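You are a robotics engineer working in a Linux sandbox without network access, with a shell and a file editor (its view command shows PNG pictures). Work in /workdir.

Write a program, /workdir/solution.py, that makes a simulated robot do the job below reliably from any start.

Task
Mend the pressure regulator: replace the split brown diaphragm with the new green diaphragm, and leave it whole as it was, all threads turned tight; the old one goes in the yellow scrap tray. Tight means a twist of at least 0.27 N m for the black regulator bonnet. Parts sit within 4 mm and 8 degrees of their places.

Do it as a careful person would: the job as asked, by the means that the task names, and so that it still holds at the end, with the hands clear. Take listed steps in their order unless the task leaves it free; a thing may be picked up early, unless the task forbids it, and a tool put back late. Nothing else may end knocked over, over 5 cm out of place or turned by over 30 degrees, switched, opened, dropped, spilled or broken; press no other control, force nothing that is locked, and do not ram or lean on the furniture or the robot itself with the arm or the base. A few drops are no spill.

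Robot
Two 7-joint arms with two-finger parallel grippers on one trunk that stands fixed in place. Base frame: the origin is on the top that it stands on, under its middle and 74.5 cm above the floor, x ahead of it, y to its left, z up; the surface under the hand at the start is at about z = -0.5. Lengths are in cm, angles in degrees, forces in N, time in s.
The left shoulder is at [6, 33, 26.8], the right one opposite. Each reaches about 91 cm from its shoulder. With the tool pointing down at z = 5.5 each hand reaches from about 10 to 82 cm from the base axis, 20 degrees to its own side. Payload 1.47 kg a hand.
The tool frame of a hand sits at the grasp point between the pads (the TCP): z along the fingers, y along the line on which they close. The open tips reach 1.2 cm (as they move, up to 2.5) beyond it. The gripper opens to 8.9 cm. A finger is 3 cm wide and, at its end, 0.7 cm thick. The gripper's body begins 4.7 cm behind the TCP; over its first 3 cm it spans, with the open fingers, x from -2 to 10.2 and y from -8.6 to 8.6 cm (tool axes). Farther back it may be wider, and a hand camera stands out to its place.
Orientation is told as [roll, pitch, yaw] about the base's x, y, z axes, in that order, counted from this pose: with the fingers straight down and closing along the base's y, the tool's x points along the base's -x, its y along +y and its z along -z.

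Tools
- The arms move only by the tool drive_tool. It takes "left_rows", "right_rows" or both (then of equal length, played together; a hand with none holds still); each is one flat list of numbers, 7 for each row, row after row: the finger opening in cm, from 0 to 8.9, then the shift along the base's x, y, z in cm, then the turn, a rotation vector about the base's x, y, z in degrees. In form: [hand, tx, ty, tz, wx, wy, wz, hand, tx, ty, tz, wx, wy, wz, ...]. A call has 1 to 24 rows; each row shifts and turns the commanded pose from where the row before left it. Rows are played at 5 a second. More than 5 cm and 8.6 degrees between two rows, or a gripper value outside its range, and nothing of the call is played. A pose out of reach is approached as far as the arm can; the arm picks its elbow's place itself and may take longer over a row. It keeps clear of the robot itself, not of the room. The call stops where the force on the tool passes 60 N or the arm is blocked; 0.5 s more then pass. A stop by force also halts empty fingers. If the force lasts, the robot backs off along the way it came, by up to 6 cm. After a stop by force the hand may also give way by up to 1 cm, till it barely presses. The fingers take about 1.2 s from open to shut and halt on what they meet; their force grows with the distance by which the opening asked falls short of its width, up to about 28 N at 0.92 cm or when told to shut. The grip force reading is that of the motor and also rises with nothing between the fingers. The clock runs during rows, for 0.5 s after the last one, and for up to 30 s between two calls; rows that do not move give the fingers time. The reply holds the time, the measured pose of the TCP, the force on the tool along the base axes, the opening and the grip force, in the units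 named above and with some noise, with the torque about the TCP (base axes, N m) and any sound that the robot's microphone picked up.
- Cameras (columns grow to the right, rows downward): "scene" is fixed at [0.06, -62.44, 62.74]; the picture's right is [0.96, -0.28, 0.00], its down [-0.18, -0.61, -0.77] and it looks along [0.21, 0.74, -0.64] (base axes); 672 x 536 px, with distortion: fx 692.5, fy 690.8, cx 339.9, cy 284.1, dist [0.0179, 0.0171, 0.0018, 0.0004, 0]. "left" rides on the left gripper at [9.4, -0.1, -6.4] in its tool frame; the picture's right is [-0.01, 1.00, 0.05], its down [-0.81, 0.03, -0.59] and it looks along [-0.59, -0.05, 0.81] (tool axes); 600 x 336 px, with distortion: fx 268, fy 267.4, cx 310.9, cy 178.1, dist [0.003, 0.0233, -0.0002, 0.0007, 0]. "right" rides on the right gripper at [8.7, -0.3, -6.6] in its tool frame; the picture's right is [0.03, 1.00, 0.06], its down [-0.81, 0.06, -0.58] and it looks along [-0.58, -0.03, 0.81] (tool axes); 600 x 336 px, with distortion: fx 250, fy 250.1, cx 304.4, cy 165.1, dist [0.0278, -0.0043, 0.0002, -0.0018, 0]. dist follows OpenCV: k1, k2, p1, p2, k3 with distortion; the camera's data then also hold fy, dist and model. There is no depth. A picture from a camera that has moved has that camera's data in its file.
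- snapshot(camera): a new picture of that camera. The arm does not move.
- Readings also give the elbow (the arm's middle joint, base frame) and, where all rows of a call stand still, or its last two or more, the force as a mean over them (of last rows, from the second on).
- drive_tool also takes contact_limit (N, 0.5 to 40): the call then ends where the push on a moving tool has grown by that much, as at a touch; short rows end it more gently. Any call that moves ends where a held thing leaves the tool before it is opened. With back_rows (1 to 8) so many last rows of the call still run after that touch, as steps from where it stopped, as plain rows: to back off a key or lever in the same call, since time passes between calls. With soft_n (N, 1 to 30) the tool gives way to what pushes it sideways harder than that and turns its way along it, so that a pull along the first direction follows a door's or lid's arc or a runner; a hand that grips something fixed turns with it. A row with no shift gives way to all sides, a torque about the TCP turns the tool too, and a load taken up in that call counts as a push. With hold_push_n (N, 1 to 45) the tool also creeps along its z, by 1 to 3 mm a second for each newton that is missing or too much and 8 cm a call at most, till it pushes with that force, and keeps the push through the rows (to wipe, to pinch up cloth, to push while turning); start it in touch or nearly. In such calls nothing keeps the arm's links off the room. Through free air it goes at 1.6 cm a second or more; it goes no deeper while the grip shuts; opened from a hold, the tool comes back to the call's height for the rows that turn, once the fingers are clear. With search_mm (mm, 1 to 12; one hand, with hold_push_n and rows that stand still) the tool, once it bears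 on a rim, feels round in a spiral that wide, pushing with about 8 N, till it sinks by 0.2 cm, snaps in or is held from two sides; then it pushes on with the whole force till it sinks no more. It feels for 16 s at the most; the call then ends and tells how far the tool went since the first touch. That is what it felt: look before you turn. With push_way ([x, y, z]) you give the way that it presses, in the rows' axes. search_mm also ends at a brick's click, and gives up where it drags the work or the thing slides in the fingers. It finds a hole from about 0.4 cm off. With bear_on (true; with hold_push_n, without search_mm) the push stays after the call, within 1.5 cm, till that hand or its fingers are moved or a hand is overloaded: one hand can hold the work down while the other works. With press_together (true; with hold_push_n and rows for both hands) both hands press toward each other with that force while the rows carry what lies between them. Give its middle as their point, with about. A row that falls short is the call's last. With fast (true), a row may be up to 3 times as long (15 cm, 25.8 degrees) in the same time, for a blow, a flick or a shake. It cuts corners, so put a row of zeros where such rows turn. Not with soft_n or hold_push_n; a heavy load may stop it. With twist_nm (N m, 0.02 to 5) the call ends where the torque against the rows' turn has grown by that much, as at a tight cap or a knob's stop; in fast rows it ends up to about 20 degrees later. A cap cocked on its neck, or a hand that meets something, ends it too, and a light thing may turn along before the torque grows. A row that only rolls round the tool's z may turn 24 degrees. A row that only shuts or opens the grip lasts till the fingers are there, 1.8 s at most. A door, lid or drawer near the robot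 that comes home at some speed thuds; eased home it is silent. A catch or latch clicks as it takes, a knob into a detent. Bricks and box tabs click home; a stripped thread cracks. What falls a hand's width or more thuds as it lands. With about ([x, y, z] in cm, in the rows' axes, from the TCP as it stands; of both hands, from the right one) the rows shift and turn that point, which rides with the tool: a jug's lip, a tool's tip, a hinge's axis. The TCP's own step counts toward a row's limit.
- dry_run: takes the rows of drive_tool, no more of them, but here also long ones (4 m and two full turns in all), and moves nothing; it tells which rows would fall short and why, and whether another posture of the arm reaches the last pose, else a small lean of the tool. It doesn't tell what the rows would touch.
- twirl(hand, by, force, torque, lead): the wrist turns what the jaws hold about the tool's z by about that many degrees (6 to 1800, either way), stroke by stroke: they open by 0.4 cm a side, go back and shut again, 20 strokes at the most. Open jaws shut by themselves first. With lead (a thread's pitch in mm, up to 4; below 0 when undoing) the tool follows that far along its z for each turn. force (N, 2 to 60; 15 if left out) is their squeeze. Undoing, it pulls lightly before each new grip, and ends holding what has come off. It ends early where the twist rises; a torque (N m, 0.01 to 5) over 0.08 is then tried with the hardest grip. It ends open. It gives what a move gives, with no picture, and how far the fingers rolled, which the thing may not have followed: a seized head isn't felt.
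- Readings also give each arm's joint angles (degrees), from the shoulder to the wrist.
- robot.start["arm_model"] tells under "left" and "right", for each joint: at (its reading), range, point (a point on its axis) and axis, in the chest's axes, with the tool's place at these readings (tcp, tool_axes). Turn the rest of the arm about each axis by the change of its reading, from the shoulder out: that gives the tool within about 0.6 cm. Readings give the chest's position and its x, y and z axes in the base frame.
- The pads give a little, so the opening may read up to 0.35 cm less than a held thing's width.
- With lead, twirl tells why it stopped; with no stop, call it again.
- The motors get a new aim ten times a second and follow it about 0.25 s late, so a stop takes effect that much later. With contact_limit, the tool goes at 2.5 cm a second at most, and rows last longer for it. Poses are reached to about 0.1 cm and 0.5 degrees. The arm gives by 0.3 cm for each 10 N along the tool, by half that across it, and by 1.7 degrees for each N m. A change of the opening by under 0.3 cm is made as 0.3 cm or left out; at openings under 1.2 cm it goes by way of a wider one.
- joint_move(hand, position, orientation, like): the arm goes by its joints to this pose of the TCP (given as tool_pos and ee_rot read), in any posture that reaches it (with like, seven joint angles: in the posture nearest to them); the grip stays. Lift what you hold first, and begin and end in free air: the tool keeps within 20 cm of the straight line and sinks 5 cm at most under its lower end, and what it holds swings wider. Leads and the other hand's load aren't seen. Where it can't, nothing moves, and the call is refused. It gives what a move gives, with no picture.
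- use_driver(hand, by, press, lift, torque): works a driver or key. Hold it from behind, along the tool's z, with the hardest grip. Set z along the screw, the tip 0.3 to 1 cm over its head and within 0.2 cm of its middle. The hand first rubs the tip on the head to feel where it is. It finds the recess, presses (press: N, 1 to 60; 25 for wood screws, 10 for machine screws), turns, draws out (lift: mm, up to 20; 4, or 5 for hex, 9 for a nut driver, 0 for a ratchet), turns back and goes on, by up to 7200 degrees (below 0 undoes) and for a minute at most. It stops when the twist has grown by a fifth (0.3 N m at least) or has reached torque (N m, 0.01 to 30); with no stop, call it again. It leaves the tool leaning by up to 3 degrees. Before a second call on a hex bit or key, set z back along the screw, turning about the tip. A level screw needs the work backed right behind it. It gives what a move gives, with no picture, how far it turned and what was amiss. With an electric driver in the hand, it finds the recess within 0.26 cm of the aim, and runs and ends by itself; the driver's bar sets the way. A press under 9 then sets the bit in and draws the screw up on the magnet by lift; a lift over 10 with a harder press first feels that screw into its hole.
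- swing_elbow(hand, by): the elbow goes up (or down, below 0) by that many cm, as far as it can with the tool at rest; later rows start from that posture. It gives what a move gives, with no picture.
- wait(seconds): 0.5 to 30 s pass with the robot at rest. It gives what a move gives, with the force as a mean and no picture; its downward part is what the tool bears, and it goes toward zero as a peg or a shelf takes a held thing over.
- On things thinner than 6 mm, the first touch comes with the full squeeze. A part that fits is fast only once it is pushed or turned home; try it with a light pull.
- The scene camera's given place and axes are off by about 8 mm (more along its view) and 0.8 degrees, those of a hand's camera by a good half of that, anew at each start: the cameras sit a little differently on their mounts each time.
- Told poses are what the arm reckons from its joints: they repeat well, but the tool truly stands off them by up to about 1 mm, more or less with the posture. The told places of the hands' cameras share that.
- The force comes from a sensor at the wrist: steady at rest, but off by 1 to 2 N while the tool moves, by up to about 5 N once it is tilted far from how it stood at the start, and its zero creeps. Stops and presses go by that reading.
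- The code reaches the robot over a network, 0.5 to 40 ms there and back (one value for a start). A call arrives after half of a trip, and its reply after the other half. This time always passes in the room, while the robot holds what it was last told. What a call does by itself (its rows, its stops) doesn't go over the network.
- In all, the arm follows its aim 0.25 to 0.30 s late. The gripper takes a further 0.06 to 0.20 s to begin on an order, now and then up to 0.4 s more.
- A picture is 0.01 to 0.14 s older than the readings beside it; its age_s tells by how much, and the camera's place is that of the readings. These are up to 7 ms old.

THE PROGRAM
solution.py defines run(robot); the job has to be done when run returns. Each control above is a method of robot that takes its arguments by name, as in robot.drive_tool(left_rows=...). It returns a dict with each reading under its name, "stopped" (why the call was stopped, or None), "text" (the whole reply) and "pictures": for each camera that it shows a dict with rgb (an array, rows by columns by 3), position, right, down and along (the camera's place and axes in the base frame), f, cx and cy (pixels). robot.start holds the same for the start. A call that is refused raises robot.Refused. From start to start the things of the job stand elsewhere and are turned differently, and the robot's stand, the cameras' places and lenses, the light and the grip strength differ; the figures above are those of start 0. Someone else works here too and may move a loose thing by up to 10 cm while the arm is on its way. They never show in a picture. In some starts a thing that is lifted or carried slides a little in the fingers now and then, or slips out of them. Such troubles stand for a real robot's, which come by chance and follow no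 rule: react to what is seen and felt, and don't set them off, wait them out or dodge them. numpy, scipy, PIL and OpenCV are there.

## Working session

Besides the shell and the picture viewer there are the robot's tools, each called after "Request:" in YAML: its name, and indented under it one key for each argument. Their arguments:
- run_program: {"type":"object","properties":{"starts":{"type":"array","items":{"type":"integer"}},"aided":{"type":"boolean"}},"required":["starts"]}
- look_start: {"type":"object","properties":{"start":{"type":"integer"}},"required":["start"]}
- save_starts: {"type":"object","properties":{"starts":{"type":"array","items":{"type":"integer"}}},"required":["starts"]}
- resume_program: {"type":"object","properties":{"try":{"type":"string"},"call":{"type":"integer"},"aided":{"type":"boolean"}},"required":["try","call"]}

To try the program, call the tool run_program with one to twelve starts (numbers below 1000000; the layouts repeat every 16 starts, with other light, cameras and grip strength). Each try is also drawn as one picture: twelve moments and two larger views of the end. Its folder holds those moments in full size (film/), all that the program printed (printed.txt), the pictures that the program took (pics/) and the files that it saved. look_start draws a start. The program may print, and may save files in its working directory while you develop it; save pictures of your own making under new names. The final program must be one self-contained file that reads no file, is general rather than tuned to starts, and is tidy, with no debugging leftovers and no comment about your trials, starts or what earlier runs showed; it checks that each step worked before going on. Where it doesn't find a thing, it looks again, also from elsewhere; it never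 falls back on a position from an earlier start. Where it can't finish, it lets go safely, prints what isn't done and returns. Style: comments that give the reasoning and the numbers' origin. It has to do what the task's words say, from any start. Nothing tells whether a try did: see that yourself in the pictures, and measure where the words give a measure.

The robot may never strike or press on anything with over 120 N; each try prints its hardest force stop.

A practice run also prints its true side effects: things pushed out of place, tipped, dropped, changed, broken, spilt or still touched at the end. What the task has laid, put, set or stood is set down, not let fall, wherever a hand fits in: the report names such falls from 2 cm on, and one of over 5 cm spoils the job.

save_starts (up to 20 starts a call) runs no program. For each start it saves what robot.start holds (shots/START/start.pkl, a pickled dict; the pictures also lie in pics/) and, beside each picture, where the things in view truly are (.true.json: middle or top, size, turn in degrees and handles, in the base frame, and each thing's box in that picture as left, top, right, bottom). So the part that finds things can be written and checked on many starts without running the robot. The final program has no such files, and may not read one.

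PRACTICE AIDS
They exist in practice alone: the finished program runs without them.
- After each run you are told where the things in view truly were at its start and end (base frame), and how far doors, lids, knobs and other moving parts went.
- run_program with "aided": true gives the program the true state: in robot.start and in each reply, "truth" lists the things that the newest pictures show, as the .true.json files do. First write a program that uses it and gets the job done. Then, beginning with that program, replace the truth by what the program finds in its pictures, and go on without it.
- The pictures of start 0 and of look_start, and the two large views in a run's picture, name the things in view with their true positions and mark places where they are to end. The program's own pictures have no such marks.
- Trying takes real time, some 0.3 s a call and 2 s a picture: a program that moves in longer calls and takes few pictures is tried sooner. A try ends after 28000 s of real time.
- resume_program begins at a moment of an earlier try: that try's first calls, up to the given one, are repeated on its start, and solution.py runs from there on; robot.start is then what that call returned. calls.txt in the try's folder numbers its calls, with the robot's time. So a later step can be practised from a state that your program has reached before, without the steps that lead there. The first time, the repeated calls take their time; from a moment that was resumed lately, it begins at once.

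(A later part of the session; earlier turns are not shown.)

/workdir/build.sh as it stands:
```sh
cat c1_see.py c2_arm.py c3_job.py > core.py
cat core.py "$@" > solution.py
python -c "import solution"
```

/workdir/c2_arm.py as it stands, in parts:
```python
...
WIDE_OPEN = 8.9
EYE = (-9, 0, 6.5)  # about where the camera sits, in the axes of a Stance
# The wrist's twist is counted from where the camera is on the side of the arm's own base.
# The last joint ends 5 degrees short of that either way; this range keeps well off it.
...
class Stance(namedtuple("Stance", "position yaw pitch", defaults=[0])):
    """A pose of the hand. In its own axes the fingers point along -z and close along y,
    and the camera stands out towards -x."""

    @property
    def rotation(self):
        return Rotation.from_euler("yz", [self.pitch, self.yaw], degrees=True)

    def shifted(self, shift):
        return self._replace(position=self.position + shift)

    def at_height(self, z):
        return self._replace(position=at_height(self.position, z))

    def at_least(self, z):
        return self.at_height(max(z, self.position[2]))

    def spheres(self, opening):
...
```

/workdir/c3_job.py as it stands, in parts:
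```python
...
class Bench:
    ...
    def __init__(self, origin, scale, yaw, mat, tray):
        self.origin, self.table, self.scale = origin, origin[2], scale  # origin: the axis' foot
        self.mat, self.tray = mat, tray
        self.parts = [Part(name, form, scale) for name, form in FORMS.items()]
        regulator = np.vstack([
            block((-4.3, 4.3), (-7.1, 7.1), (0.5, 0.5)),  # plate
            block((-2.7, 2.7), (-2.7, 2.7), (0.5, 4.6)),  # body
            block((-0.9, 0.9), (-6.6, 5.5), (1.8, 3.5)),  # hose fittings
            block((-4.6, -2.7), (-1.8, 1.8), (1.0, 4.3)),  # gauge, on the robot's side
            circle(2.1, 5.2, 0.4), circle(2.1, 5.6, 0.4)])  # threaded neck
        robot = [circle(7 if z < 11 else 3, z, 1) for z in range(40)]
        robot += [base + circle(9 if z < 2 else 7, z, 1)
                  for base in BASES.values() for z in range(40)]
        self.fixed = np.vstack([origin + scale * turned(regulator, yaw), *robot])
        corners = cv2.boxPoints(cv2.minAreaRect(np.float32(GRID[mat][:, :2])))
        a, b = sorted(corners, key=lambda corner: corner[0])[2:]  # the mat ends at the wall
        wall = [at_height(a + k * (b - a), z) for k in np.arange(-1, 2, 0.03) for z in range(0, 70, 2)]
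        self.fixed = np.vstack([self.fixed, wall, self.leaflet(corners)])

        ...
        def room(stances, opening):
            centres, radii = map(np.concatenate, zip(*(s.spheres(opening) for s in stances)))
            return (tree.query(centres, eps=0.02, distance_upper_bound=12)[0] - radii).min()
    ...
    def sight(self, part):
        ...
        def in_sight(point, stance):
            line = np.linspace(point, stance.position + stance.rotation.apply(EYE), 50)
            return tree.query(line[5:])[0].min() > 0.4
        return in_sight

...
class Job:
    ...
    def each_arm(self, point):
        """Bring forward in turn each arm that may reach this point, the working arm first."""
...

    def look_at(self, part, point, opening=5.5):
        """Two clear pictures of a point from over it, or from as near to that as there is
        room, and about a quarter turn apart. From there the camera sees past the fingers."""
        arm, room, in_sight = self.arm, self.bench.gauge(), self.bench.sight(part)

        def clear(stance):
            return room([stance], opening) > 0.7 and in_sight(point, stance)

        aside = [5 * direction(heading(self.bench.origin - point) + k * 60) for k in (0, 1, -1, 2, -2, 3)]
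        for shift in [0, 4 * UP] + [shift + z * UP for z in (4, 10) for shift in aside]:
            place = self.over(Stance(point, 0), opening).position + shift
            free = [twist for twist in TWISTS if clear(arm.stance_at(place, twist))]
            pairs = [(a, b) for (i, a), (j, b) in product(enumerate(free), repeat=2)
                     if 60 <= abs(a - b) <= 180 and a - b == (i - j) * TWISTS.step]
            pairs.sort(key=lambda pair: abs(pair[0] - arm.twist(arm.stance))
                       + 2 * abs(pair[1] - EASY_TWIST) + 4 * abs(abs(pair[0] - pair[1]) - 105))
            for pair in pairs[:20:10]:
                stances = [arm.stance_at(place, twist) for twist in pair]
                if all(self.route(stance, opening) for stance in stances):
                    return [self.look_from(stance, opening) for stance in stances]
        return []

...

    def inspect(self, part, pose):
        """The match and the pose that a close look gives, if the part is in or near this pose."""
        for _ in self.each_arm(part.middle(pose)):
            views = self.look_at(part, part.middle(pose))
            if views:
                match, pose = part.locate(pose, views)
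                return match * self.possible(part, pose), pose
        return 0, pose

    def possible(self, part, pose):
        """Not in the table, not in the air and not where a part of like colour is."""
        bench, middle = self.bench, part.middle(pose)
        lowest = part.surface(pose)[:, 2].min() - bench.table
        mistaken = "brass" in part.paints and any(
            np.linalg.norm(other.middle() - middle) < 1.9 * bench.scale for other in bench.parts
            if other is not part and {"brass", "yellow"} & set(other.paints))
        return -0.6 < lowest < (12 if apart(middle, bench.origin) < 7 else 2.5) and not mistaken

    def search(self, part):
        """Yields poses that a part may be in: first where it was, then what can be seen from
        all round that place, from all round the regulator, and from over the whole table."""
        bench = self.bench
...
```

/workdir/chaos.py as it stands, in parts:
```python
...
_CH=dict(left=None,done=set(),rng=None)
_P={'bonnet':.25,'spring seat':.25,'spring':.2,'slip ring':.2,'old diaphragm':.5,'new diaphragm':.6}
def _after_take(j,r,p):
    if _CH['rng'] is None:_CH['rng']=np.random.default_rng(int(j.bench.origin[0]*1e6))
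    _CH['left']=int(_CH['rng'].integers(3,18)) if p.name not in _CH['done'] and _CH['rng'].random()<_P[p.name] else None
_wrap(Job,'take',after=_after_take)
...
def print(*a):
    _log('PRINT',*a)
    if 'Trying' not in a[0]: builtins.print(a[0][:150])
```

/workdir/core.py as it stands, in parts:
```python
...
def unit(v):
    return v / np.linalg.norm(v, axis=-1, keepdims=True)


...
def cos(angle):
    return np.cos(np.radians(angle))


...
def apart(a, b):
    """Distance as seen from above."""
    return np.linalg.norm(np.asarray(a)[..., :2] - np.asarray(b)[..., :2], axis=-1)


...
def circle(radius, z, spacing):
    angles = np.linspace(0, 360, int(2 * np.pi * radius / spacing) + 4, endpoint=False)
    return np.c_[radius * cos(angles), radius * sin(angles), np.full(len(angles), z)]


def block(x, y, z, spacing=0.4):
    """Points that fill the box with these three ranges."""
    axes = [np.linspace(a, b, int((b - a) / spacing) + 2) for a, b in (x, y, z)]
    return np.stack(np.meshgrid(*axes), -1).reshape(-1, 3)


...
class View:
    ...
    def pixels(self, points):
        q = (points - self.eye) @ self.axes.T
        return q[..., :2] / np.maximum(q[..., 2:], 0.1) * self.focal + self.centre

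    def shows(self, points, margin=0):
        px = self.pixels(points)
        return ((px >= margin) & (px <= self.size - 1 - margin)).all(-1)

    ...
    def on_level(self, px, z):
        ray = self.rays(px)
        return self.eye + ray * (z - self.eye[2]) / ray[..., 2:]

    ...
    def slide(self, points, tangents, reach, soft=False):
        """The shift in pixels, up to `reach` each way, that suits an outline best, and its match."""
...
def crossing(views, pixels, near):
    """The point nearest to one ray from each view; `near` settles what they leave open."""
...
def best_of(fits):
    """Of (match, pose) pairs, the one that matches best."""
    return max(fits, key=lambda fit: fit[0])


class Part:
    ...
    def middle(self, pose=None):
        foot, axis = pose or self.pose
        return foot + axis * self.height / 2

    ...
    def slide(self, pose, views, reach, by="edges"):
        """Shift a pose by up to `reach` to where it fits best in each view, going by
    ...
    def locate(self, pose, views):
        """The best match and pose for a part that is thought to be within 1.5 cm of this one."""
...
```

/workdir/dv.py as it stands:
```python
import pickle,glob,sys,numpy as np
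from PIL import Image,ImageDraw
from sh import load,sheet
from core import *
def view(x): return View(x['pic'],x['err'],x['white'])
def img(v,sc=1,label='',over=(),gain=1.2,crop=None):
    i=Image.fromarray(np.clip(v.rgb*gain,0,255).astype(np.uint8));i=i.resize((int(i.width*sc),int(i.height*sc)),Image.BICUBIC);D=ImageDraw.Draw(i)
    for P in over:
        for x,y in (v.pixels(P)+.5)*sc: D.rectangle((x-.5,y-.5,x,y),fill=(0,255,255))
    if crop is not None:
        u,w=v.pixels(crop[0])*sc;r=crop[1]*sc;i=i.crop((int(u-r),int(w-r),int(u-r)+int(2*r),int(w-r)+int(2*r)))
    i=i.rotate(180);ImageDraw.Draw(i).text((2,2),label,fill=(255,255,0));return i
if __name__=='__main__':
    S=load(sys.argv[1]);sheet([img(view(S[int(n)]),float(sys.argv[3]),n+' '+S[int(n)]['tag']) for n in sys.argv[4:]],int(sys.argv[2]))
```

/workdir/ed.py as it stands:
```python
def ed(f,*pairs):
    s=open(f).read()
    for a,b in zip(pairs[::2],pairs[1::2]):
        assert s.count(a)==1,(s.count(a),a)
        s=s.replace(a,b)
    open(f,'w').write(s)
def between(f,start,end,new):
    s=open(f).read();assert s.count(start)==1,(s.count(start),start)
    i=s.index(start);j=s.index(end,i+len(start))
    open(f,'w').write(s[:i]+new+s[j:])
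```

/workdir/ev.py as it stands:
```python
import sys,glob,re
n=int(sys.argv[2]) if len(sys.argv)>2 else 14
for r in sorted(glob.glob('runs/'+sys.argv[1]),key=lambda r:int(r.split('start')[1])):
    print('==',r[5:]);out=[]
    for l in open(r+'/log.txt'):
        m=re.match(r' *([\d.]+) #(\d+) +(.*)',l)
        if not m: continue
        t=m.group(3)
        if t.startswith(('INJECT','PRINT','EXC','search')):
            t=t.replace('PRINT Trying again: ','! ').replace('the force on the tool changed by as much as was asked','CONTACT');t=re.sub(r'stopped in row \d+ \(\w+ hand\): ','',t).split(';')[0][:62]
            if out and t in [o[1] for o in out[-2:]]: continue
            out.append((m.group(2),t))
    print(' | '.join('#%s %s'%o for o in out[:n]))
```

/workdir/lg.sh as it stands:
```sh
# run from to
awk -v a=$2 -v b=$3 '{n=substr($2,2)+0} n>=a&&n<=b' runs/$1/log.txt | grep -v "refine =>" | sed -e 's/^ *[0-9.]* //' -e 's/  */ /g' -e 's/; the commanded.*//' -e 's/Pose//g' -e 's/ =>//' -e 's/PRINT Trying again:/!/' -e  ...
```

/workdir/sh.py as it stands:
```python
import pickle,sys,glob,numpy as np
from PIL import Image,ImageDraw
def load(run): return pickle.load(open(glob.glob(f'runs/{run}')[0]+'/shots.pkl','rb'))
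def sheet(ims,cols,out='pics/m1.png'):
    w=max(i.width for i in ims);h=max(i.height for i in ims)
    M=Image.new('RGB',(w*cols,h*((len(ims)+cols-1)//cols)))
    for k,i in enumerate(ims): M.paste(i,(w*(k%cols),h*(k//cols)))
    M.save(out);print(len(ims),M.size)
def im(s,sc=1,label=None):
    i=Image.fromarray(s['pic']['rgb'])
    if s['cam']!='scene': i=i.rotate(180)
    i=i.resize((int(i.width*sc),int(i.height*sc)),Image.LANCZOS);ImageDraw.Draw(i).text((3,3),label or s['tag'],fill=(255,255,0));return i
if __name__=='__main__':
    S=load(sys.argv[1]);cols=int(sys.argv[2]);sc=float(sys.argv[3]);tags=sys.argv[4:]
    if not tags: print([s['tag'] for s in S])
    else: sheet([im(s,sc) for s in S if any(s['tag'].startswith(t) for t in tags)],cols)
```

Request:
run_program:
  starts: [29,30,32,33,34,37,39,47]
  aided: true

```text
start 29: the program ran to its end; ended at 1106 s after 970 calls; force stops 0; side effects: none; picture: runs/026_start29/film.png
truly, at the start (base frame, cm): new green diaphragm middle [5.9, -16.7, 0.7], turned -144.0 degrees; black regulator bonnet middle [22.2, 15.5, 9.1], turned -85.0 degrees; red adjusting cap middle [22.2, 15.5, 13.1], turned -85.0 degrees; yellow scrap tray top [28.2, 3.1, 0.2], turned 179.0 degrees; regulator leaflet middle [39.3, 30.0, 12.7], turned -88.0 degrees; yellow scrap tray middle [28.2, 3.1, 0.8], turned 179.0 degrees
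truly, at the end (base frame, cm): new green diaphragm middle [22.2, 15.5, 6.5], turned 167.0 degrees; black regulator bonnet middle [22.2, 15.5, 9.1], turned 32.0 degrees; red adjusting cap middle [22.2, 15.5, 13.1], turned 32.0 degrees; split brown diaphragm middle [28.3, 3.3, 1.0], turned -156.0 degrees; yellow scrap tray top [28.2, 3.1, 0.2], turned 179.0 degrees
The regulator is mended and the old diaphragm is in the tray.

start 30: the program ran to its end; ended at 951 s after 806 calls; force stops 0; side effects: none; picture: runs/026_start30/film.png
truly, at the start (base frame, cm): new green diaphragm middle [43.2, -12.3, 0.6], turned 53.0 degrees; black regulator bonnet middle [22.2, 9.9, 8.5], turned -93.0 degrees; red adjusting cap middle [22.2, 9.9, 12.2], turned -93.0 degrees; yellow scrap tray top [21.9, -7.6, 0.2], turned 78.0 degrees; regulator leaflet middle [48.0, 15.3, 13.9], turned -92.0 degrees; yellow scrap tray middle [21.9, -7.6, 0.9], turned 78.0 degrees
truly, at the end (base frame, cm): black regulator bonnet middle [22.2, 9.9, 8.5], turned -69.0 degrees; red adjusting cap middle [22.2, 9.9, 12.2], turned -69.0 degrees; split brown diaphragm middle [21.7, -7.2, 1.0], turned -104.0 degrees; yellow scrap tray top [21.9, -7.6, 0.2], turned 78.0 degrees
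The regulator is mended and the old diaphragm is in the tray.

start 32: the program ran to its end; ended at 895 s after 789 calls; force stops 0; side effects: none; picture: runs/026_start32/film.png
truly, at the start (base frame, cm): new green diaphragm middle [14.7, 1.9, 0.3], turned -161.0 degrees; black regulator bonnet middle [29.2, 6.2, 7.9], turned -89.0 degrees; red adjusting cap middle [29.2, 6.2, 11.5], turned -89.0 degrees; yellow scrap tray top [27.6, -7.2, -0.1], turned -18.0 degrees; regulator leaflet middle [52.1, 1.2, 12.8], turned -86.0 degrees; yellow scrap tray middle [27.6, -7.2, 0.7], turned -18.0 degrees
truly, at the end (base frame, cm): new green diaphragm middle [29.3, 6.2, 5.6], turned -117.0 degrees; black regulator bonnet middle [29.2, 6.2, 7.9], turned 23.0 degrees; red adjusting cap middle [29.2, 6.2, 11.5], turned 23.0 degrees; yellow scrap tray top [27.7, -7.2, -0.1], turned -19.0 degrees
The regulator is mended and the old diaphragm is in the tray.

start 33: the program ran to its end; ended at 900 s after 742 calls; force stops 0; side effects: none; picture: runs/026_start33/film.png
truly, at the start (base frame, cm): new green diaphragm middle [26.2, -14.2, -0.1], turned 40.0 degrees; black regulator bonnet middle [20.8, 14.4, 7.9], turned -86.0 degrees; red adjusting cap middle [20.8, 14.4, 11.6], turned -86.0 degrees; yellow scrap tray top [17.3, -2.1, -0.5], turned -81.0 degrees; regulator leaflet middle [44.1, 16.4, 12.8], turned -86.0 degrees; yellow scrap tray middle [17.3, -2.1, 0.2], turned -81.0 degrees; red hose plug middle [18.7, 56.4, -0.2], turned -86.0 degrees
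truly, at the end (base frame, cm): new green diaphragm middle [20.7, 14.5, 5.4], turned -21.0 degrees; black regulator bonnet middle [20.8, 14.4, 7.9], turned 116.0 degrees; red adjusting cap middle [20.8, 14.4, 11.6], turned 116.0 degrees; split brown diaphragm middle [17.5, -2.0, 0.3], turned -59.0 degrees; yellow scrap tray top [17.3, -2.1, -0.5], turned -81.0 degrees
The regulator is mended and the old diaphragm is in the tray.

start 34: the program ran to its end; ended at 1102 s after 962 calls; force stops 0; side effects: none; picture: runs/026_start34/film.png
truly, at the start (base frame, cm): new green diaphragm middle [49.8, -16.7, 0.4], turned 175.0 degrees; black regulator bonnet middle [26.3, 11.0, 8.8], turned -83.0 degrees; red adjusting cap middle [26.3, 11.0, 12.8], turned -83.0 degrees; yellow scrap tray top [12.3, 2.9, 0.0], turned 82.0 degrees; regulator leaflet middle [50.9, 9.4, 13.0], turned -83.0 degrees; yellow scrap tray middle [12.3, 2.9, 0.7], turned 82.0 degrees
truly, at the end (base frame, cm): black regulator bonnet middle [26.3, 11.0, 8.8], turned 85.0 degrees; red adjusting cap middle [26.3, 11.0, 12.8], turned 85.0 degrees; split brown diaphragm middle [12.3, 3.0, 0.8], turned 29.0 degrees; yellow scrap tray top [12.3, 3.0, 0.0], turned 82.0 degrees
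The regulator is mended and the old diaphragm is in the tray.

start 37: the program ran to its end; ended at 1082 s after 961 calls; force stops 0; side effects: none; picture: runs/026_start37/film.png
truly, at the start (base frame, cm): new green diaphragm middle [23.0, -13.9, 0.8], turned 166.0 degrees; black regulator bonnet middle [26.0, 17.9, 8.9], turned -86.0 degrees; red adjusting cap middle [26.0, 17.9, 12.7], turned -86.0 degrees; yellow scrap tray top [23.8, -3.7, 0.4], turned -68.0 degrees; regulator leaflet middle [49.6, 23.9, 12.9], turned -88.0 degrees; red hose plug middle [27.0, 64.9, 0.7], turned -112.0 degrees; yellow scrap tray middle [23.8, -3.7, 1.0], turned -68.0 degrees
truly, at the end (base frame, cm): new green diaphragm middle [26.0, 18.0, 6.4], turned -128.0 degrees; black regulator bonnet middle [26.0, 17.9, 8.9], turned -51.0 degrees; red adjusting cap middle [26.0, 17.9, 12.7], turned -51.0 degrees; split brown diaphragm middle [23.9, -3.6, 1.2], turned -96.0 degrees; yellow scrap tray top [23.8, -3.6, 0.4], turned -68.0 degrees
The regulator is mended and the old diaphragm is in the tray.

start 39: the program ran to its end; ended at 2265 s after 1991 calls; force stops 0; side effects: none; picture: runs/026_start39/film.png
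truly, at the start (base frame, cm): new green diaphragm middle [9.0, -5.5, 0.7], turned -33.0 degrees; black regulator bonnet middle [27.8, 15.9, 8.6], turned -89.0 degrees; red adjusting cap middle [27.8, 15.9, 12.3], turned -89.0 degrees; yellow scrap tray top [30.0, -1.0, 0.3], turned 94.0 degrees; regulator leaflet middle [51.5, 14.1, 13.8], turned -90.0 degrees; yellow scrap tray middle [30.0, -1.0, 1.0], turned 94.0 degrees; red hose plug middle [27.6, 57.9, 0.6], turned -89.0 degrees; red hose plug middle [27.4, 63.9, 0.6], turned -89.0 degrees
truly, at the end (base frame, cm): white slip ring middle [27.9, 15.9, 6.1], turned -89.0 degrees; yellow range spring middle [27.9, 15.9, 7.4], turned -90.0 degrees; black regulator bonnet middle [27.8, 15.9, 8.6], turned 3.0 degrees; red adjusting cap middle [27.8, 15.9, 12.3], turned 3.0 degrees; split brown diaphragm middle [30.0, -1.5, 1.1], turned 159.0 degrees; yellow scrap tray top [30.0, -1.0, 0.3], turned 93.0 degrees
The regulator is mended and the old diaphragm is in the tray.

start 47: the program ran to its end; ended at 979 s after 889 calls; force stops 0; side effects: none; picture: runs/026_start47/film.png
truly, at the start (base frame, cm): new green diaphragm middle [30.1, 20.5, 0.1], turned -178.0 degrees; black regulator bonnet middle [31.3, 0.2, 8.3], turned -89.0 degrees; red adjusting cap middle [31.3, 0.2, 12.2], turned -89.0 degrees; yellow scrap tray top [30.8, -23.4, -0.4], turned -47.0 degrees; regulator leaflet middle [55.3, -0.6, 12.1], turned -88.0 degrees; yellow scrap tray middle [30.8, -23.4, 0.3], turned -47.0 degrees; red hose plug middle [33.2, 38.4, 0.0], turned -92.0 degrees
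truly, at the end (base frame, cm): new green diaphragm middle [31.4, 0.1, 5.8], turned 180.0 degrees; black regulator bonnet middle [31.3, 0.2, 8.3], turned 116.0 degrees; red adjusting cap middle [31.3, 0.2, 12.2], turned 116.0 degrees; split brown diaphragm middle [30.9, -23.2, 0.5], turned 150.0 degrees; yellow scrap tray top [30.9, -23.4, -0.4], turned -47.0 degrees; yellow scrap tray middle [30.9, -23.4, 0.3], turned -47.0 degrees
The regulator is mended and the old diaphragm is in the tray.
```

```bash
cd /workdir && python ev.py '026_*' 16 | sed -e 's/Pose//g' -e 's/  */ /g'; grep -h "calibrate =>" runs/026*/log.txt | cut -c1-70 | sed 's/  */ /g' | head -8; grep -h END runs/026*/log.txt
```

```text
== 026_start29
#192 INJECT <spring seat> ([24.49 2.41 11.43] t0 h-180) | #192 ! drop spring seat | #352 INJECT <old diaphragm> ([22.19 15.54 10.71] t0 h-11) | #352 ! drop old diaphragm | #700 ! the spring seat has moved | #966 PRINT The regulator is mended and the old diaphragm is in the 
== 026_start30
#182 INJECT <spring seat> ([31.95 -1.03 3.81] t0 h0) | #182 ! drop spring seat | #426 INJECT <new diaphragm> ([ 43.94 -12.84 10.8 ] t15 h134) | #426 ! drop new diaphragm | #802 PRINT The regulator is mended and the old diaphragm is in the 
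== 026_start32
#155 INJECT <bonnet> ([29.24 6.25 13.16] t0 h180) | #155 ! drop bonnet | #232 INJECT <spring seat> ([19.99 7. 1.6 ] t0 h0) | #232 ! drop spring seat | #273 INJECT <spring> ([19.95 -1.09 3.44] t0 h-24) | #273 ! drop spring | #785 PRINT The regulator is mended and the old diaphragm is in the 
== 026_start33
#352 INJECT <new diaphragm> ([25.1 -8.42 9.53] t0 h-11) | #352 ! drop new diaphragm | #430 ! the new diaphragm did not come down as expected | #738 PRINT The regulator is mended and the old diaphragm is in the 
== 026_start34
#353 INJECT <slip ring> ([32.12 9.86 10.39] t0 h0) | #353 ! drop slip ring | #475 INJECT <old diaphragm> ([26.34 10.98 10.39] t0 h71) | #475 ! drop old diaphragm | #627 INJECT <new diaphragm> ([ 34.03 -11.05 10.31] t0 h-172) | #627 ! drop new diaphragm | #957 PRINT The regulator is mended and the old diaphragm is in the 
== 026_start37
#156 ! the held thing left the tool | #256 INJECT <spring seat> ([20.07 6.92 11.21] t0 h41) | #256 ! drop spring seat | #607 INJECT <spring> ([25.88 17.98 8.07] t0 h0) | #607 ! drop spring | #818 ! the held thing left the tool | #957 PRINT The regulator is mended and the old diaphragm is in the 
== 026_start39
#280 INJECT <old diaphragm> ([29.37 4.34 10.29] t0 h-153) | #280 ! drop old diaphragm | #409 ! the held thing left the tool | #542 INJECT <new diaphragm> ([ 8.93 -5.57 10.66] t0 h174) | #542 ! drop new diaphragm | #797 ! the new diaphragm was not found | #1031 INJECT <bonnet> ([15.98 5.02 10.17] t0 h-135) | #1031 ! drop bonnet | #1265 ! the new diaphragm was not found | #1772 ! the held thing left the tool | #1987 PRINT The regulator is mended and the old diaphragm is in the 
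== 026_start47
#391 INJECT <new diaphragm> ([30.09 20.5 9.94] t0 h0) | #391 ! drop new diaphragm | #476 INJECT <slip ring> ([27.95 13.02 9.94] t0 h4) | #476 ! drop slip ring | #557 ! the spring has moved | #631 INJECT <spring> ([32.68 -1.11 9.91] t0 h170) | #631 ! drop spring | #885 PRINT The regulator is mended and the old diaphragm is in the 
 53.0 #41 calibrate => left 8 [22.22 15.46 14.03] [-0.43 0.29 0. 
 91.8 #63 calibrate => right 8 [22.26 15.43 14.05] [-0.26 0.21 0.0
 52.2 #41 calibrate => left 8 [22.23 9.95 13.11] [-0.05 0.05 -0.19
 89.7 #63 calibrate => right 8 [22.22 9.96 13.15] [-0.4 0.28 0.4
 54.4 #41 calibrate => left 8 [29.23 6.23 12.39] [ 0.31 -0.27 0.43
 92.2 #63 calibrate => right 8 [29.22 6.24 12.32] [-0.1 -0.2 -0.4
 60.8 #41 calibrate => left 8 [20.78 14.44 12.47] [-0.09 -0.25 -0.44
 100.6 #63 calibrate => right 8 [20.78 14.43 12.56] [-0.31 -0.3 0.3
1106.4 #970 END cpu 38.38 pics 126 dry 203
 951.4 #806 END cpu 30.42 pics 109 dry 148
 895.3 #789 END cpu 30.62 pics 111 dry 152
 899.8 #742 END cpu 25.70 pics 106 dry 139
1101.6 #962 END cpu 30.93 pics 112 dry 153
1082.0 #961 END cpu 39.98 pics 127 dry 178
2265.2 #1991 END cpu 116.45 pics 260 dry 448
 979.1 #889 END cpu 35.95 pics 124 dry 175
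```

```bash
cd /workdir && sh lg.sh 026_start39 395 440 170 | head -12; echo; sh lg.sh 026_start39 542 1790 150 | grep -E "new diaph|!|heard|swing" | head -44
```

```text
#403 take <old diaphragm> gap 2.35 N 7.90 w 3.72 F [-3.6 0.2 7.1] [ 36. 27. 15. 117. -12. 37. -126.]
#403 park
#409 > stopped in row 7 (right hand): the held thing left the tool
#409 ! stopped in row 7 (right hand): the held thing left the tool
#417 find_tray [30.09 -1.48 -0.1 ] 4.09 [3.83 5.65]
#427 locate <old diaphragm> (0.05 ([31.56 -1.32 -3.38] t0 h0)) (V61 V62) true [37. -6.8 0.7] -0.10 0
#427 inspect <old diaphragm> impossible

#542 INJECT <new diaphragm> ([ 8.93 -5.57 10.66] t0 h174)
#542 ! drop new diaphragm
#554 locate <new diaphragm> (0.05 ([ 8.16 -5.55 -0.07] t0 h0)) (V79 V80) true [ 8.2 -5.5 0.7] -0.10 0
#613 fit_any_way_up <new diaphragm> (0.64 ([ 8.2 -5.46 -0.02] t2 h-132)) (V85 V83)
#627 locate <new diaphragm> (0.22 ([ 8.13 -5.58 -0.15] t0 h0)) (V86 V87) true [ 8.2 -5.5 0.7] -0.10 0
#680 fit_any_way_up <new diaphragm> (0.63 ([ 8.05 -5.57 -0.07] t5 h-20)) (V90 V88)
#692 locate <new diaphragm> (0.24 ([ 8.14 -5.55 -0.09] t0 h0)) (V94 V95) true [ 8.2 -5.5 0.7] -0.10 0
#699 swing_to right St([-11.24 -57.54 59.97] y145 p-0) [-118. -8. -6. 57. -1. 130. -89.]
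#700 swing_to left St([34.02 32.95 39.95] y35 p-0) [ 1. -36. -0. 120. -0. 96. -145.]
#746 fit_any_way_up <new diaphragm> (0.59 ([ 8.16 -5.44 -0.07] t4 h-15)) (V99 V96)
#754 swing_to left St([-11.09 57.5 59.94] y-145 p-0) [-49. -15. -50. 56. -16. 133. -74.]
#755 swing_to right St([ 34.01 -32.95 39.98] y-35 p0) [ 0. -36. 0. 120. -0. 96. -145.]
#767 locate <new diaphragm> (0.24 ([ 8.16 -5.56 -0.11] t0 h0)) (V102 V103) true [ 8.2 -5.5 0.7] -0.10 0
#797 ! the new diaphragm was not found
#808 locate <new diaphragm> (0.04 ([ 8.15 -5.57 -0.11] t0 h0)) (V109 V110) true [ 8.2 -5.5 0.7] -0.10 0
#846 fit_any_way_up <new diaphragm> (0.66 ([ 8.22 -5.45 0.02] t3 h-128)) (V115 V113)
#856 locate <new diaphragm> (0.19 ([ 8.15 -5.61 -0.02] t0 h0)) (V116 V117) true [ 8.2 -5.5 0.7] -0.10 0
#910 fit_any_way_up <new diaphragm> (0.62 ([ 8.18 -5.56 0.07] t1 h-17)) (V118 V120)
#922 locate <new diaphragm> (0.25 ([ 8.15 -5.58 -0.16] t0 h0)) (V124 V125) true [ 8.2 -5.5 0.7] -0.10 0
#929 swing_to right St([-11.21 -57.57 59.95] y145 p-0) [-119. -8. -4. 57. -1. 130. -89.]
#930 swing_to left St([34. 32.94 39.96] y35 p0) [ 0. -36. -0. 120. -0. 96. -145.]
#985 fit_any_way_up <new diaphragm> (0.57 ([ 8.15 -5.52 -0.1 ] t7 h-30)) (V126 V127)
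#992 swing_to left St([-11.19 57.62 60.05] y-145 p-0) [-120. -7. -4. 56. -1. 131. -89.]
#993 swing_to right St([ 34.05 -32.95 39.94] y-35 p-0) [ 0. -36. -0. 120. -0. 95. -145.]
#1005 locate <new diaphragm> (0.26 ([ 8.15 -5.57 -0.1 ] t0 h0)) (V132 V133) true [ 8.2 -5.5 0.7] -0.10 0
#1031 ! drop bonnet
#1043 locate <new diaphragm> (0.05 ([ 8.18 -5.55 -0.05] t0 h0)) (V138 V139) true [ 8.2 -5.5 0.7] -0.10 0
#1084 fit_any_way_up <new diaphragm> (0.65 ([ 8.25 -5.4 0.12] t2 h-167)) (V144 V142)
#1094 locate <new diaphragm> (0.21 ([ 8.13 -5.56 -0.07] t0 h0)) (V145 V146) true [ 8.2 -5.5 0.7] -0.10 0
#1148 fit_any_way_up <new diaphragm> (0.62 ([ 8.08 -5.6 -0.05] t4 h27)) (V147 V149)
#1160 locate <new diaphragm> (0.20 ([ 8.16 -5.57 -0.09] t0 h0)) (V153 V154) true [ 8.2 -5.5 0.7] -0.10 0
#1167 swing_to right St([-11.26 -57.55 60. ] y145 p0) [-118. -7. -6. 57. -1. 131. -89.]
#1168 swing_to left St([33.98 33.01 39.97] y35 p0) [ 0. -36. -0. 120. -0. 96. -145.]
#1214 fit_any_way_up <new diaphragm> (0.61 ([ 8.18 -5.48 -0.13] t4 h-23)) (V155 V156)
#1221 swing_to left St([-11.3 57.59 60.03] y-145 p0) [-118. -7. -6. 57. -1. 131. -89.]
#1222 swing_to right St([ 33.99 -32.96 39.95] y-35 p-0) [ 0. -36. -0. 121. -0. 95. -145.]
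#1234 locate <new diaphragm> (0.26 ([ 8.15 -5.56 -0.08] t0 h0)) (V161 V162) true [ 8.2 -5.5 0.7] -0.10 0
#1265 ! the new diaphragm was not found
#1275 locate <new diaphragm> (0.04 ([ 8.17 -5.56 -0.07] t0 h0)) (V168 V169) true [ 8.2 -5.5 0.7] -0.10 0
#1324 fit_any_way_up <new diaphragm> (0.65 ([ 8.24 -5.46 0.04] t1 h-115)) (V174 V172)
#1335 locate <new diaphragm> (0.26 ([ 8.11 -5.57 -0.07] t0 h0)) (V175 V176) true [ 8.2 -5.5 0.7] -0.10 0
#1386 fit_any_way_up <new diaphragm> (0.61 ([ 8.09 -5.58 -0.07] t2 h-43)) (V179 V177)
#1398 locate <new diaphragm> (0.19 ([ 8.16 -5.59 -0.13] t0 h0)) (V183 V184) true [ 8.2 -5.5 0.7] -0.10 0
#1405 swing_to right St([-11.21 -57.57 60. ] y145 p0) [-117. -8. -6. 57. -1. 130. -89.]
```

```bash
cd /workdir && sh lg.sh 026_start37 150 200 150 | head -12; echo;  sh lg.sh 026_start37 805 850 150 | head -12; echo; sh lg.sh 026_start33 395 450 200 | head
```

```text
#150 nudge St([25.93 17.98 12.22] y129 p-0) [ 2.3 5.6 -4.2] 0.01
#152 nudge St([25.95 17.95 12.56] y9 p-0) [-0.3 0.4 -1.6] -0.01
#153 park
#156 > stopped in row 5 (right hand): the held thing left the tool
#156 ! stopped in row 5 (right hand): the held thing left the tool
#171 locate <bonnet> (0.65 ([25.97 17.97 5.68] t0 h0)) (V28 V29) true [26. 17.9 9.5] 5.50 0
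#171 find <bonnet> NOT HOME [0.05 0.01 0.65]
#172 take_off <bonnet>
#173 best_grasp (St([25.97 17.97 12.24] y9 p0) 3.72 5.32 (2.93) ([ 0. 0. -6.56] t0 h0) -0.00 True)
#188 take <bonnet> gap 3.73 N 27.50 w 3.72 F [-0.2 0.3 -0.3] [ 38. 25. 34. 107. -17. 53. -109.]
#188 unscrew
#196 nudge St([25.98 17.92 12.39] y128 p-0) [-0.2 0.6 -1.6] -0.02

#805 put_on <bonnet>
#806 best_grasp (St([32.08 4.99 6.63] y-4 p0) 3.72 5.32 (2.93) ([ 0. 0. -6.56] t0 h0) -0.00 True)
#816 take <bonnet> gap 3.73 N 27.10 w 3.72 F [-0.1 0.4 0.1] [ 66. 13. -10. 130. 4. 36. -123.]
#818 > stopped in row 5 (right hand): the held thing left the tool
#818 ! stopped in row 5 (right hand): the held thing left the tool
#828 locate <bonnet> (0.64 ([31.22 4.79 0.05] t0 h0)) (V115 V116) true [31.2 4.8 3.9] 0.00 0
#838 locate <spring seat> (0.54 ([25.92 17.92 8.93] t0 h0)) (V117 V118) true [25.9 17.9 10.8] 8.90 0
#839 put_on <bonnet>
#840 best_grasp (St([31.22 4.79 6.61] y-4 p0) 3.72 5.32 (2.93) ([ 0. 0. -6.56] t0 h0) -0.00 True)

#401 locate <new diaphragm> (0.64 ([ 30. -11.6 0.61] t137 h-168)) (V63 V64) true [ 29.9 -11.6 0.4] -1.20 137
#402 put_on <new diaphragm>
#403 best_grasp (St([ 29.23 -11.77 2.02] y12 p-25) 3.86 5.46 (3.30) ([ 0.12 -0. -1.61] t112 h-180) 66.00 False)
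#417 take <new diaphragm> gap 3.73 N 11.40 w 3.86 F [0.9 0.1 4.2] [ 17. -1. 20. 161. -107. 11. -50.]
#417 park
#428 check_hold <new diaphragm> N 1.90 ([ 0.12 -0. -1.61] t112 h-180) ([27.96 -9.06 5.44] t46 h108) true [27.9 -8.5 6.2] 4.60 40
#430 touch True St([ 28.48 -10.34 1.47] y-73 p66) goal [ 28.43 -10.36 -0.88] F [-0.7 -0.3 1.1] gap 3.31 J [ 38. 27. -29. 150. 84. 79. -175.]
#430 ! the new diaphragm did not come down as expected
#443 locate <new diaphragm> (0.79 ([28.34 -9.81 -0.88] t0 h0)) (V68 V69) true [28.3 -9.8 -0.1] -0.90 0
#444 put_on <new diaphragm>
```

```bash
cd /workdir && python dv.py 026_start39 2 0.9 79 80 86 87 && python - <<'EOF'
from dv import *
S=load('026_start39')
for n in (79,80,86,87): print(n,np.round(S[n]['stance'][0],1),np.round(S[n]['stance'][1:]),view(S[n]).eye.round(1))
EOF
```

```text
4 (1080, 604)
79 [12.3 -1.8 16.4] [-146.   -0.] [20.3  3.9 23.7]
80 [12.3 -1.8 16.5] [-41.   0.] [ 4.7  4.5 23.8]
86 [11.5 -1.8 16.4] [-160.   -0.] [20.7  1.8 23.8]
87 [11.6 -1.8 16.4] [-55.  -0.] [ 5.6  6.1 23.7]
```

View /workdir/pics/m1.png

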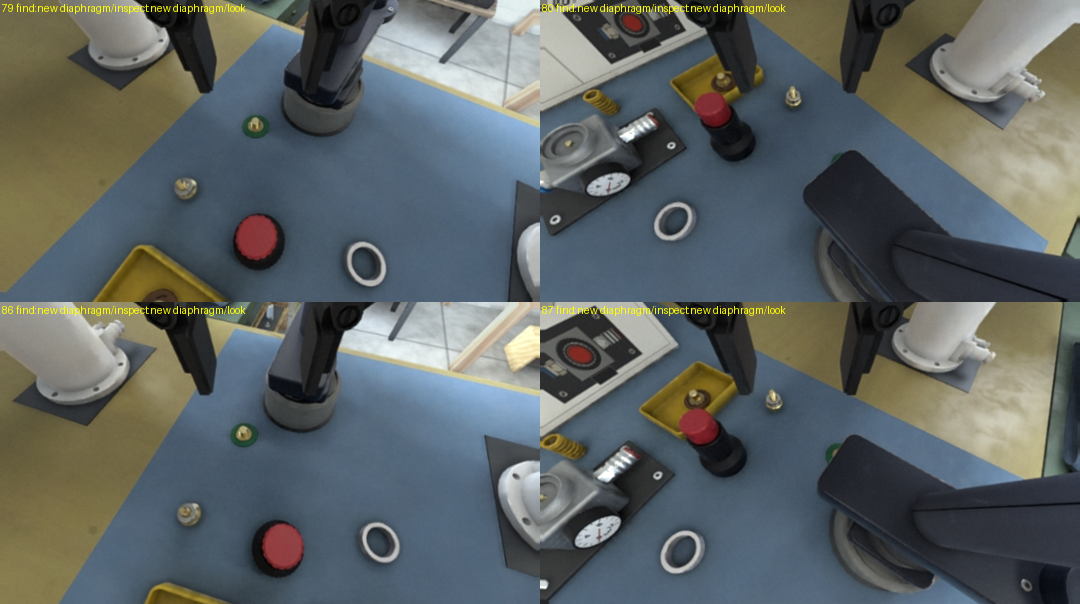

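```bash
cd /workdir && python - <<'EOF'
from dv import *
S=load('026_start39')
P=np.vstack([circle(7,0,.7),circle(7,10,.7),circle(3,20,.7),circle(3,30,.7),[[0,0,z] for z in range(0,30)]])
c=[(n,view(x)) for n,x in enumerate(S[:135])]
c=[(n,v) for n,v in c if v.shows(np.array([[0,0,0.],[0,0,12]]),20).all()]
pick=[]
for n,v in c:
    if all(np.linalg.norm(v.eye-w.eye)>16 for _,w in pick): pick.append((n,v))
print([(n,v.eye.round()) for n,v in pick])
sheet([img(v,1.2,str(n)+str(v.eye.round()),[P],crop=(np.array([0,0,10.]),130)) for n,v in pick[:6]],3)
EOF
```

```text
[(0, array([26., 13., 46.])), (1, array([38., -2., 47.])), (6, array([ 39., -20.,  47.])), (79, array([20.,  4., 24.])), (81, array([  3., -11.,  29.]))]
5 (936, 624)
```

View /workdir/pics/m1.png

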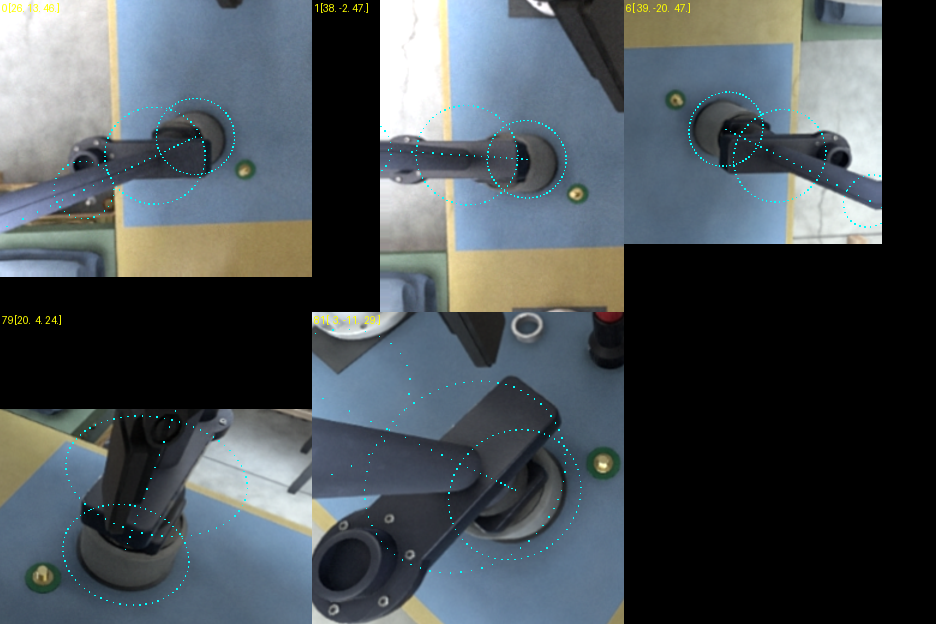

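```bash
cd /workdir && python - <<'EOF'
from dv import *
S=load('026_start39');a,b,c=view(S[81]),view(S[80]),view(S[6])
def cr(v,p): return v.pixels(np.array([0,0,10.]))+(156-np.array(p))/1.2
def fu(v,p): return v.size-np.array(p)/.9
for p,q in (((200,62),(263,190)),((250,104),(313,149))): print(crossing([a,b],[cr(a,p),fu(b,q)],np.zeros(3)))
for p in ((0,250),(110,270),(60,312),(30,205),(160,158),(160,138),(160,180)): print(p,a.on_level(cr(a,p),13).round(1))
print([c.on_level(cr(c,p),13).round(1) for p in ((100,135),(100,172),(228,150))],[c.on_level(cr(c,p),0).round(1) for p in ((70,130),(100,100))])
EOF
```

```text
[ 7.29219462  2.28055135 10.93760157]
[ 7.22438499 -2.6937434  10.32679427]
(0, 250) [-8.4  0.9 13. ]
(110, 270) [-5.4 -4.5 13. ]
(60, 312) [-8.3 -4.  13. ]
(30, 205) [-5.9  1.7 13. ]
(160, 158) [ 0.5 -2.  13. ]
(160, 138) [ 1.4 -1.1 13. ]
(160, 180) [-0.4 -3.  13. ]
[array([11.1, -4.7, 13. ]), array([10.8,  0.4, 13. ]), array([-6.9, -2.2, 13. ])] [array([6.1, 0. , 0. ]), array([ 0.7, -5.5,  0. ])]
```

```bash
cd /workdir && cat > p3.py <<'EOF'
from ed import *
J='c3_job.py'
ed(J,'''        robot = [circle(7 if z < 11 else 3, z, 1) for z in range(40)]
''','''        robot = [circle(5.9 if z < 8 else 2, z, 0.5) for z in np.arange(0, 40, 0.5)]  # the trunk
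        robot += [block((-15, 7.3), (-2.8, 2.8), (8, 11))]  # the bar across it
''',
'''    def look_at(self, part, point, opening=5.5):
        """Two clear pictures of a point from over it, or from as near to that as there is
        room, and about a quarter turn apart. From there the camera sees past the fingers."""
''','''    def look_at(self, part, point, shunned, opening=5.5):
        """Two clear pictures of a point from over it, or from as near to that as there is
        room, and about a quarter turn apart. From there the camera sees past the fingers.
        The directions of the `shunned` views are avoided."""
''',
'''            return room([stance], opening) > 0.7 and in_sight(point, stance)
''','''            return room([stance], opening) > 0.7 and in_sight(point, stance) and all(
                unit(stance.eye - point) @ unit(view.eye - point) < cos(15) for view in shunned)
''',
'''            line = np.linspace(point, stance.position + stance.rotation.apply(EYE), 50)
            return tree.query(line[5:])[0].min() > 0.4
''','''            return tree.query(np.linspace(point, stance.eye, 50)[5:])[0].min() > 0.4
''')
between(J,'    def inspect(self, part, pose):','    def possible(','''    def inspect(self, part, pose):
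        """The match and the pose that a close look gives, if the part is in or near this pose.
        Where one picture shows it and the other does not, it is looked at from other sides."""
        point, fits, shunned = part.middle(pose), [(0, pose)], []
        for _ in range(3):
            looks = (self.look_at(part, point, shunned) for _ in self.each_arm(point))
            views = next(filter(None, looks), None)
            if not views:
                break
            match, fitted = part.locate(pose, views)
            fits.append((match * self.possible(part, fitted), fitted))
            if match > part.good_match:
                break
            blind = [view for view in views if part.good_match > max(
                part.match(part.slide(guess, [view], 1.5), view) for guess in (pose, fitted))]
            if len(blind) != 1:
                break
            shunned += blind
        return best_of(fits)

''')
A='c2_arm.py'
ed(A,'''EYE = (-9, 0, 6.5)  # about where the camera sits, in the axes of a Stance
''','','''    def shifted(self, shift):''','''    @property
    def eye(self):
        """About where the camera is."""
        return self.position + self.rotation.apply((-9, 0, 6.5))

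    def shifted(self, shift):''')
EOF
python p3.py && sh build.sh debug.py chaos.py; sh lg.sh 026_start37 140 156 150 | head -12;  sh lg.sh 026_start39 370 404 200 | head -5; sh lg.sh 026_start39 1750 1775 200 | head -5
```

```text
#141 nudge St([25.92 17.95 12.25] y9 p0) [ 0.3 3.6 -5.7] -0.03
#142 nudge St([25.92 17.96 12.25] y9 p0) [-0.6 0.4 -0.3] -0.02
#150 nudge St([25.93 17.98 12.22] y129 p-0) [ 2.3 5.6 -4.2] 0.01
#152 nudge St([25.95 17.95 12.56] y9 p-0) [-0.3 0.4 -1.6] -0.01
#153 park
#156 > stopped in row 5 (right hand): the held thing left the tool
#156 ! stopped in row 5 (right hand): the held thing left the tool
#372 fit_any_way_up <old diaphragm> (0.74 ([39.98 7.16 1.39] t135 h-25)) (V54 V53)
#389 locate <old diaphragm> (0.73 ([40.02 7.18 1.4 ] t137 h-20)) (V56 V57) true [40.1 7.2 1.2] -0.30 137
#390 scrap <old diaphragm>
#391 best_grasp (St([39.11 7.08 2.71] y4 p0) 3.72 5.32 [3.12 2.62 2.12 1.62 1.12 0.62 0.12] ([ 0.92 0.04 -1.31] t137 h-24) 0 False)
#403 take <old diaphragm> gap 2.35 N 7.90 w 3.72 F [-3.6 0.2 7.1] [ 36. 27. 15. 117. -12. 37. -126.]
#1760 locate <spring seat> (0.49 ([19.96 -6.99 -0.11] t0 h0)) (V231 V232) true [20. -6.9 1.7] -0.10 0
#1761 put_on <spring seat>
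#1762 best_grasp (St([19.96 -6.99 3.11] y2 p0) 2.33 3.93 (1.91) ([ 0. 0. -3.22] t0 h0) -0.00 True)
#1770 take <spring seat> gap 2.29 N 17.70 w 2.33 F [0.6 0.3 0.7] [ 64. -7. -3. 164. -1. 22. -119.]
#1772 > stopped in row 6 (right hand): the held thing left the tool
```

```bash
cd /workdir && sed -i -e 's/integers(3,18)/integers(6,16)/' -e "s/'bonnet':.25/'bonnet':.6/" chaos.py && sh build.sh debug.py chaos.py
```

```text
(no output)
```

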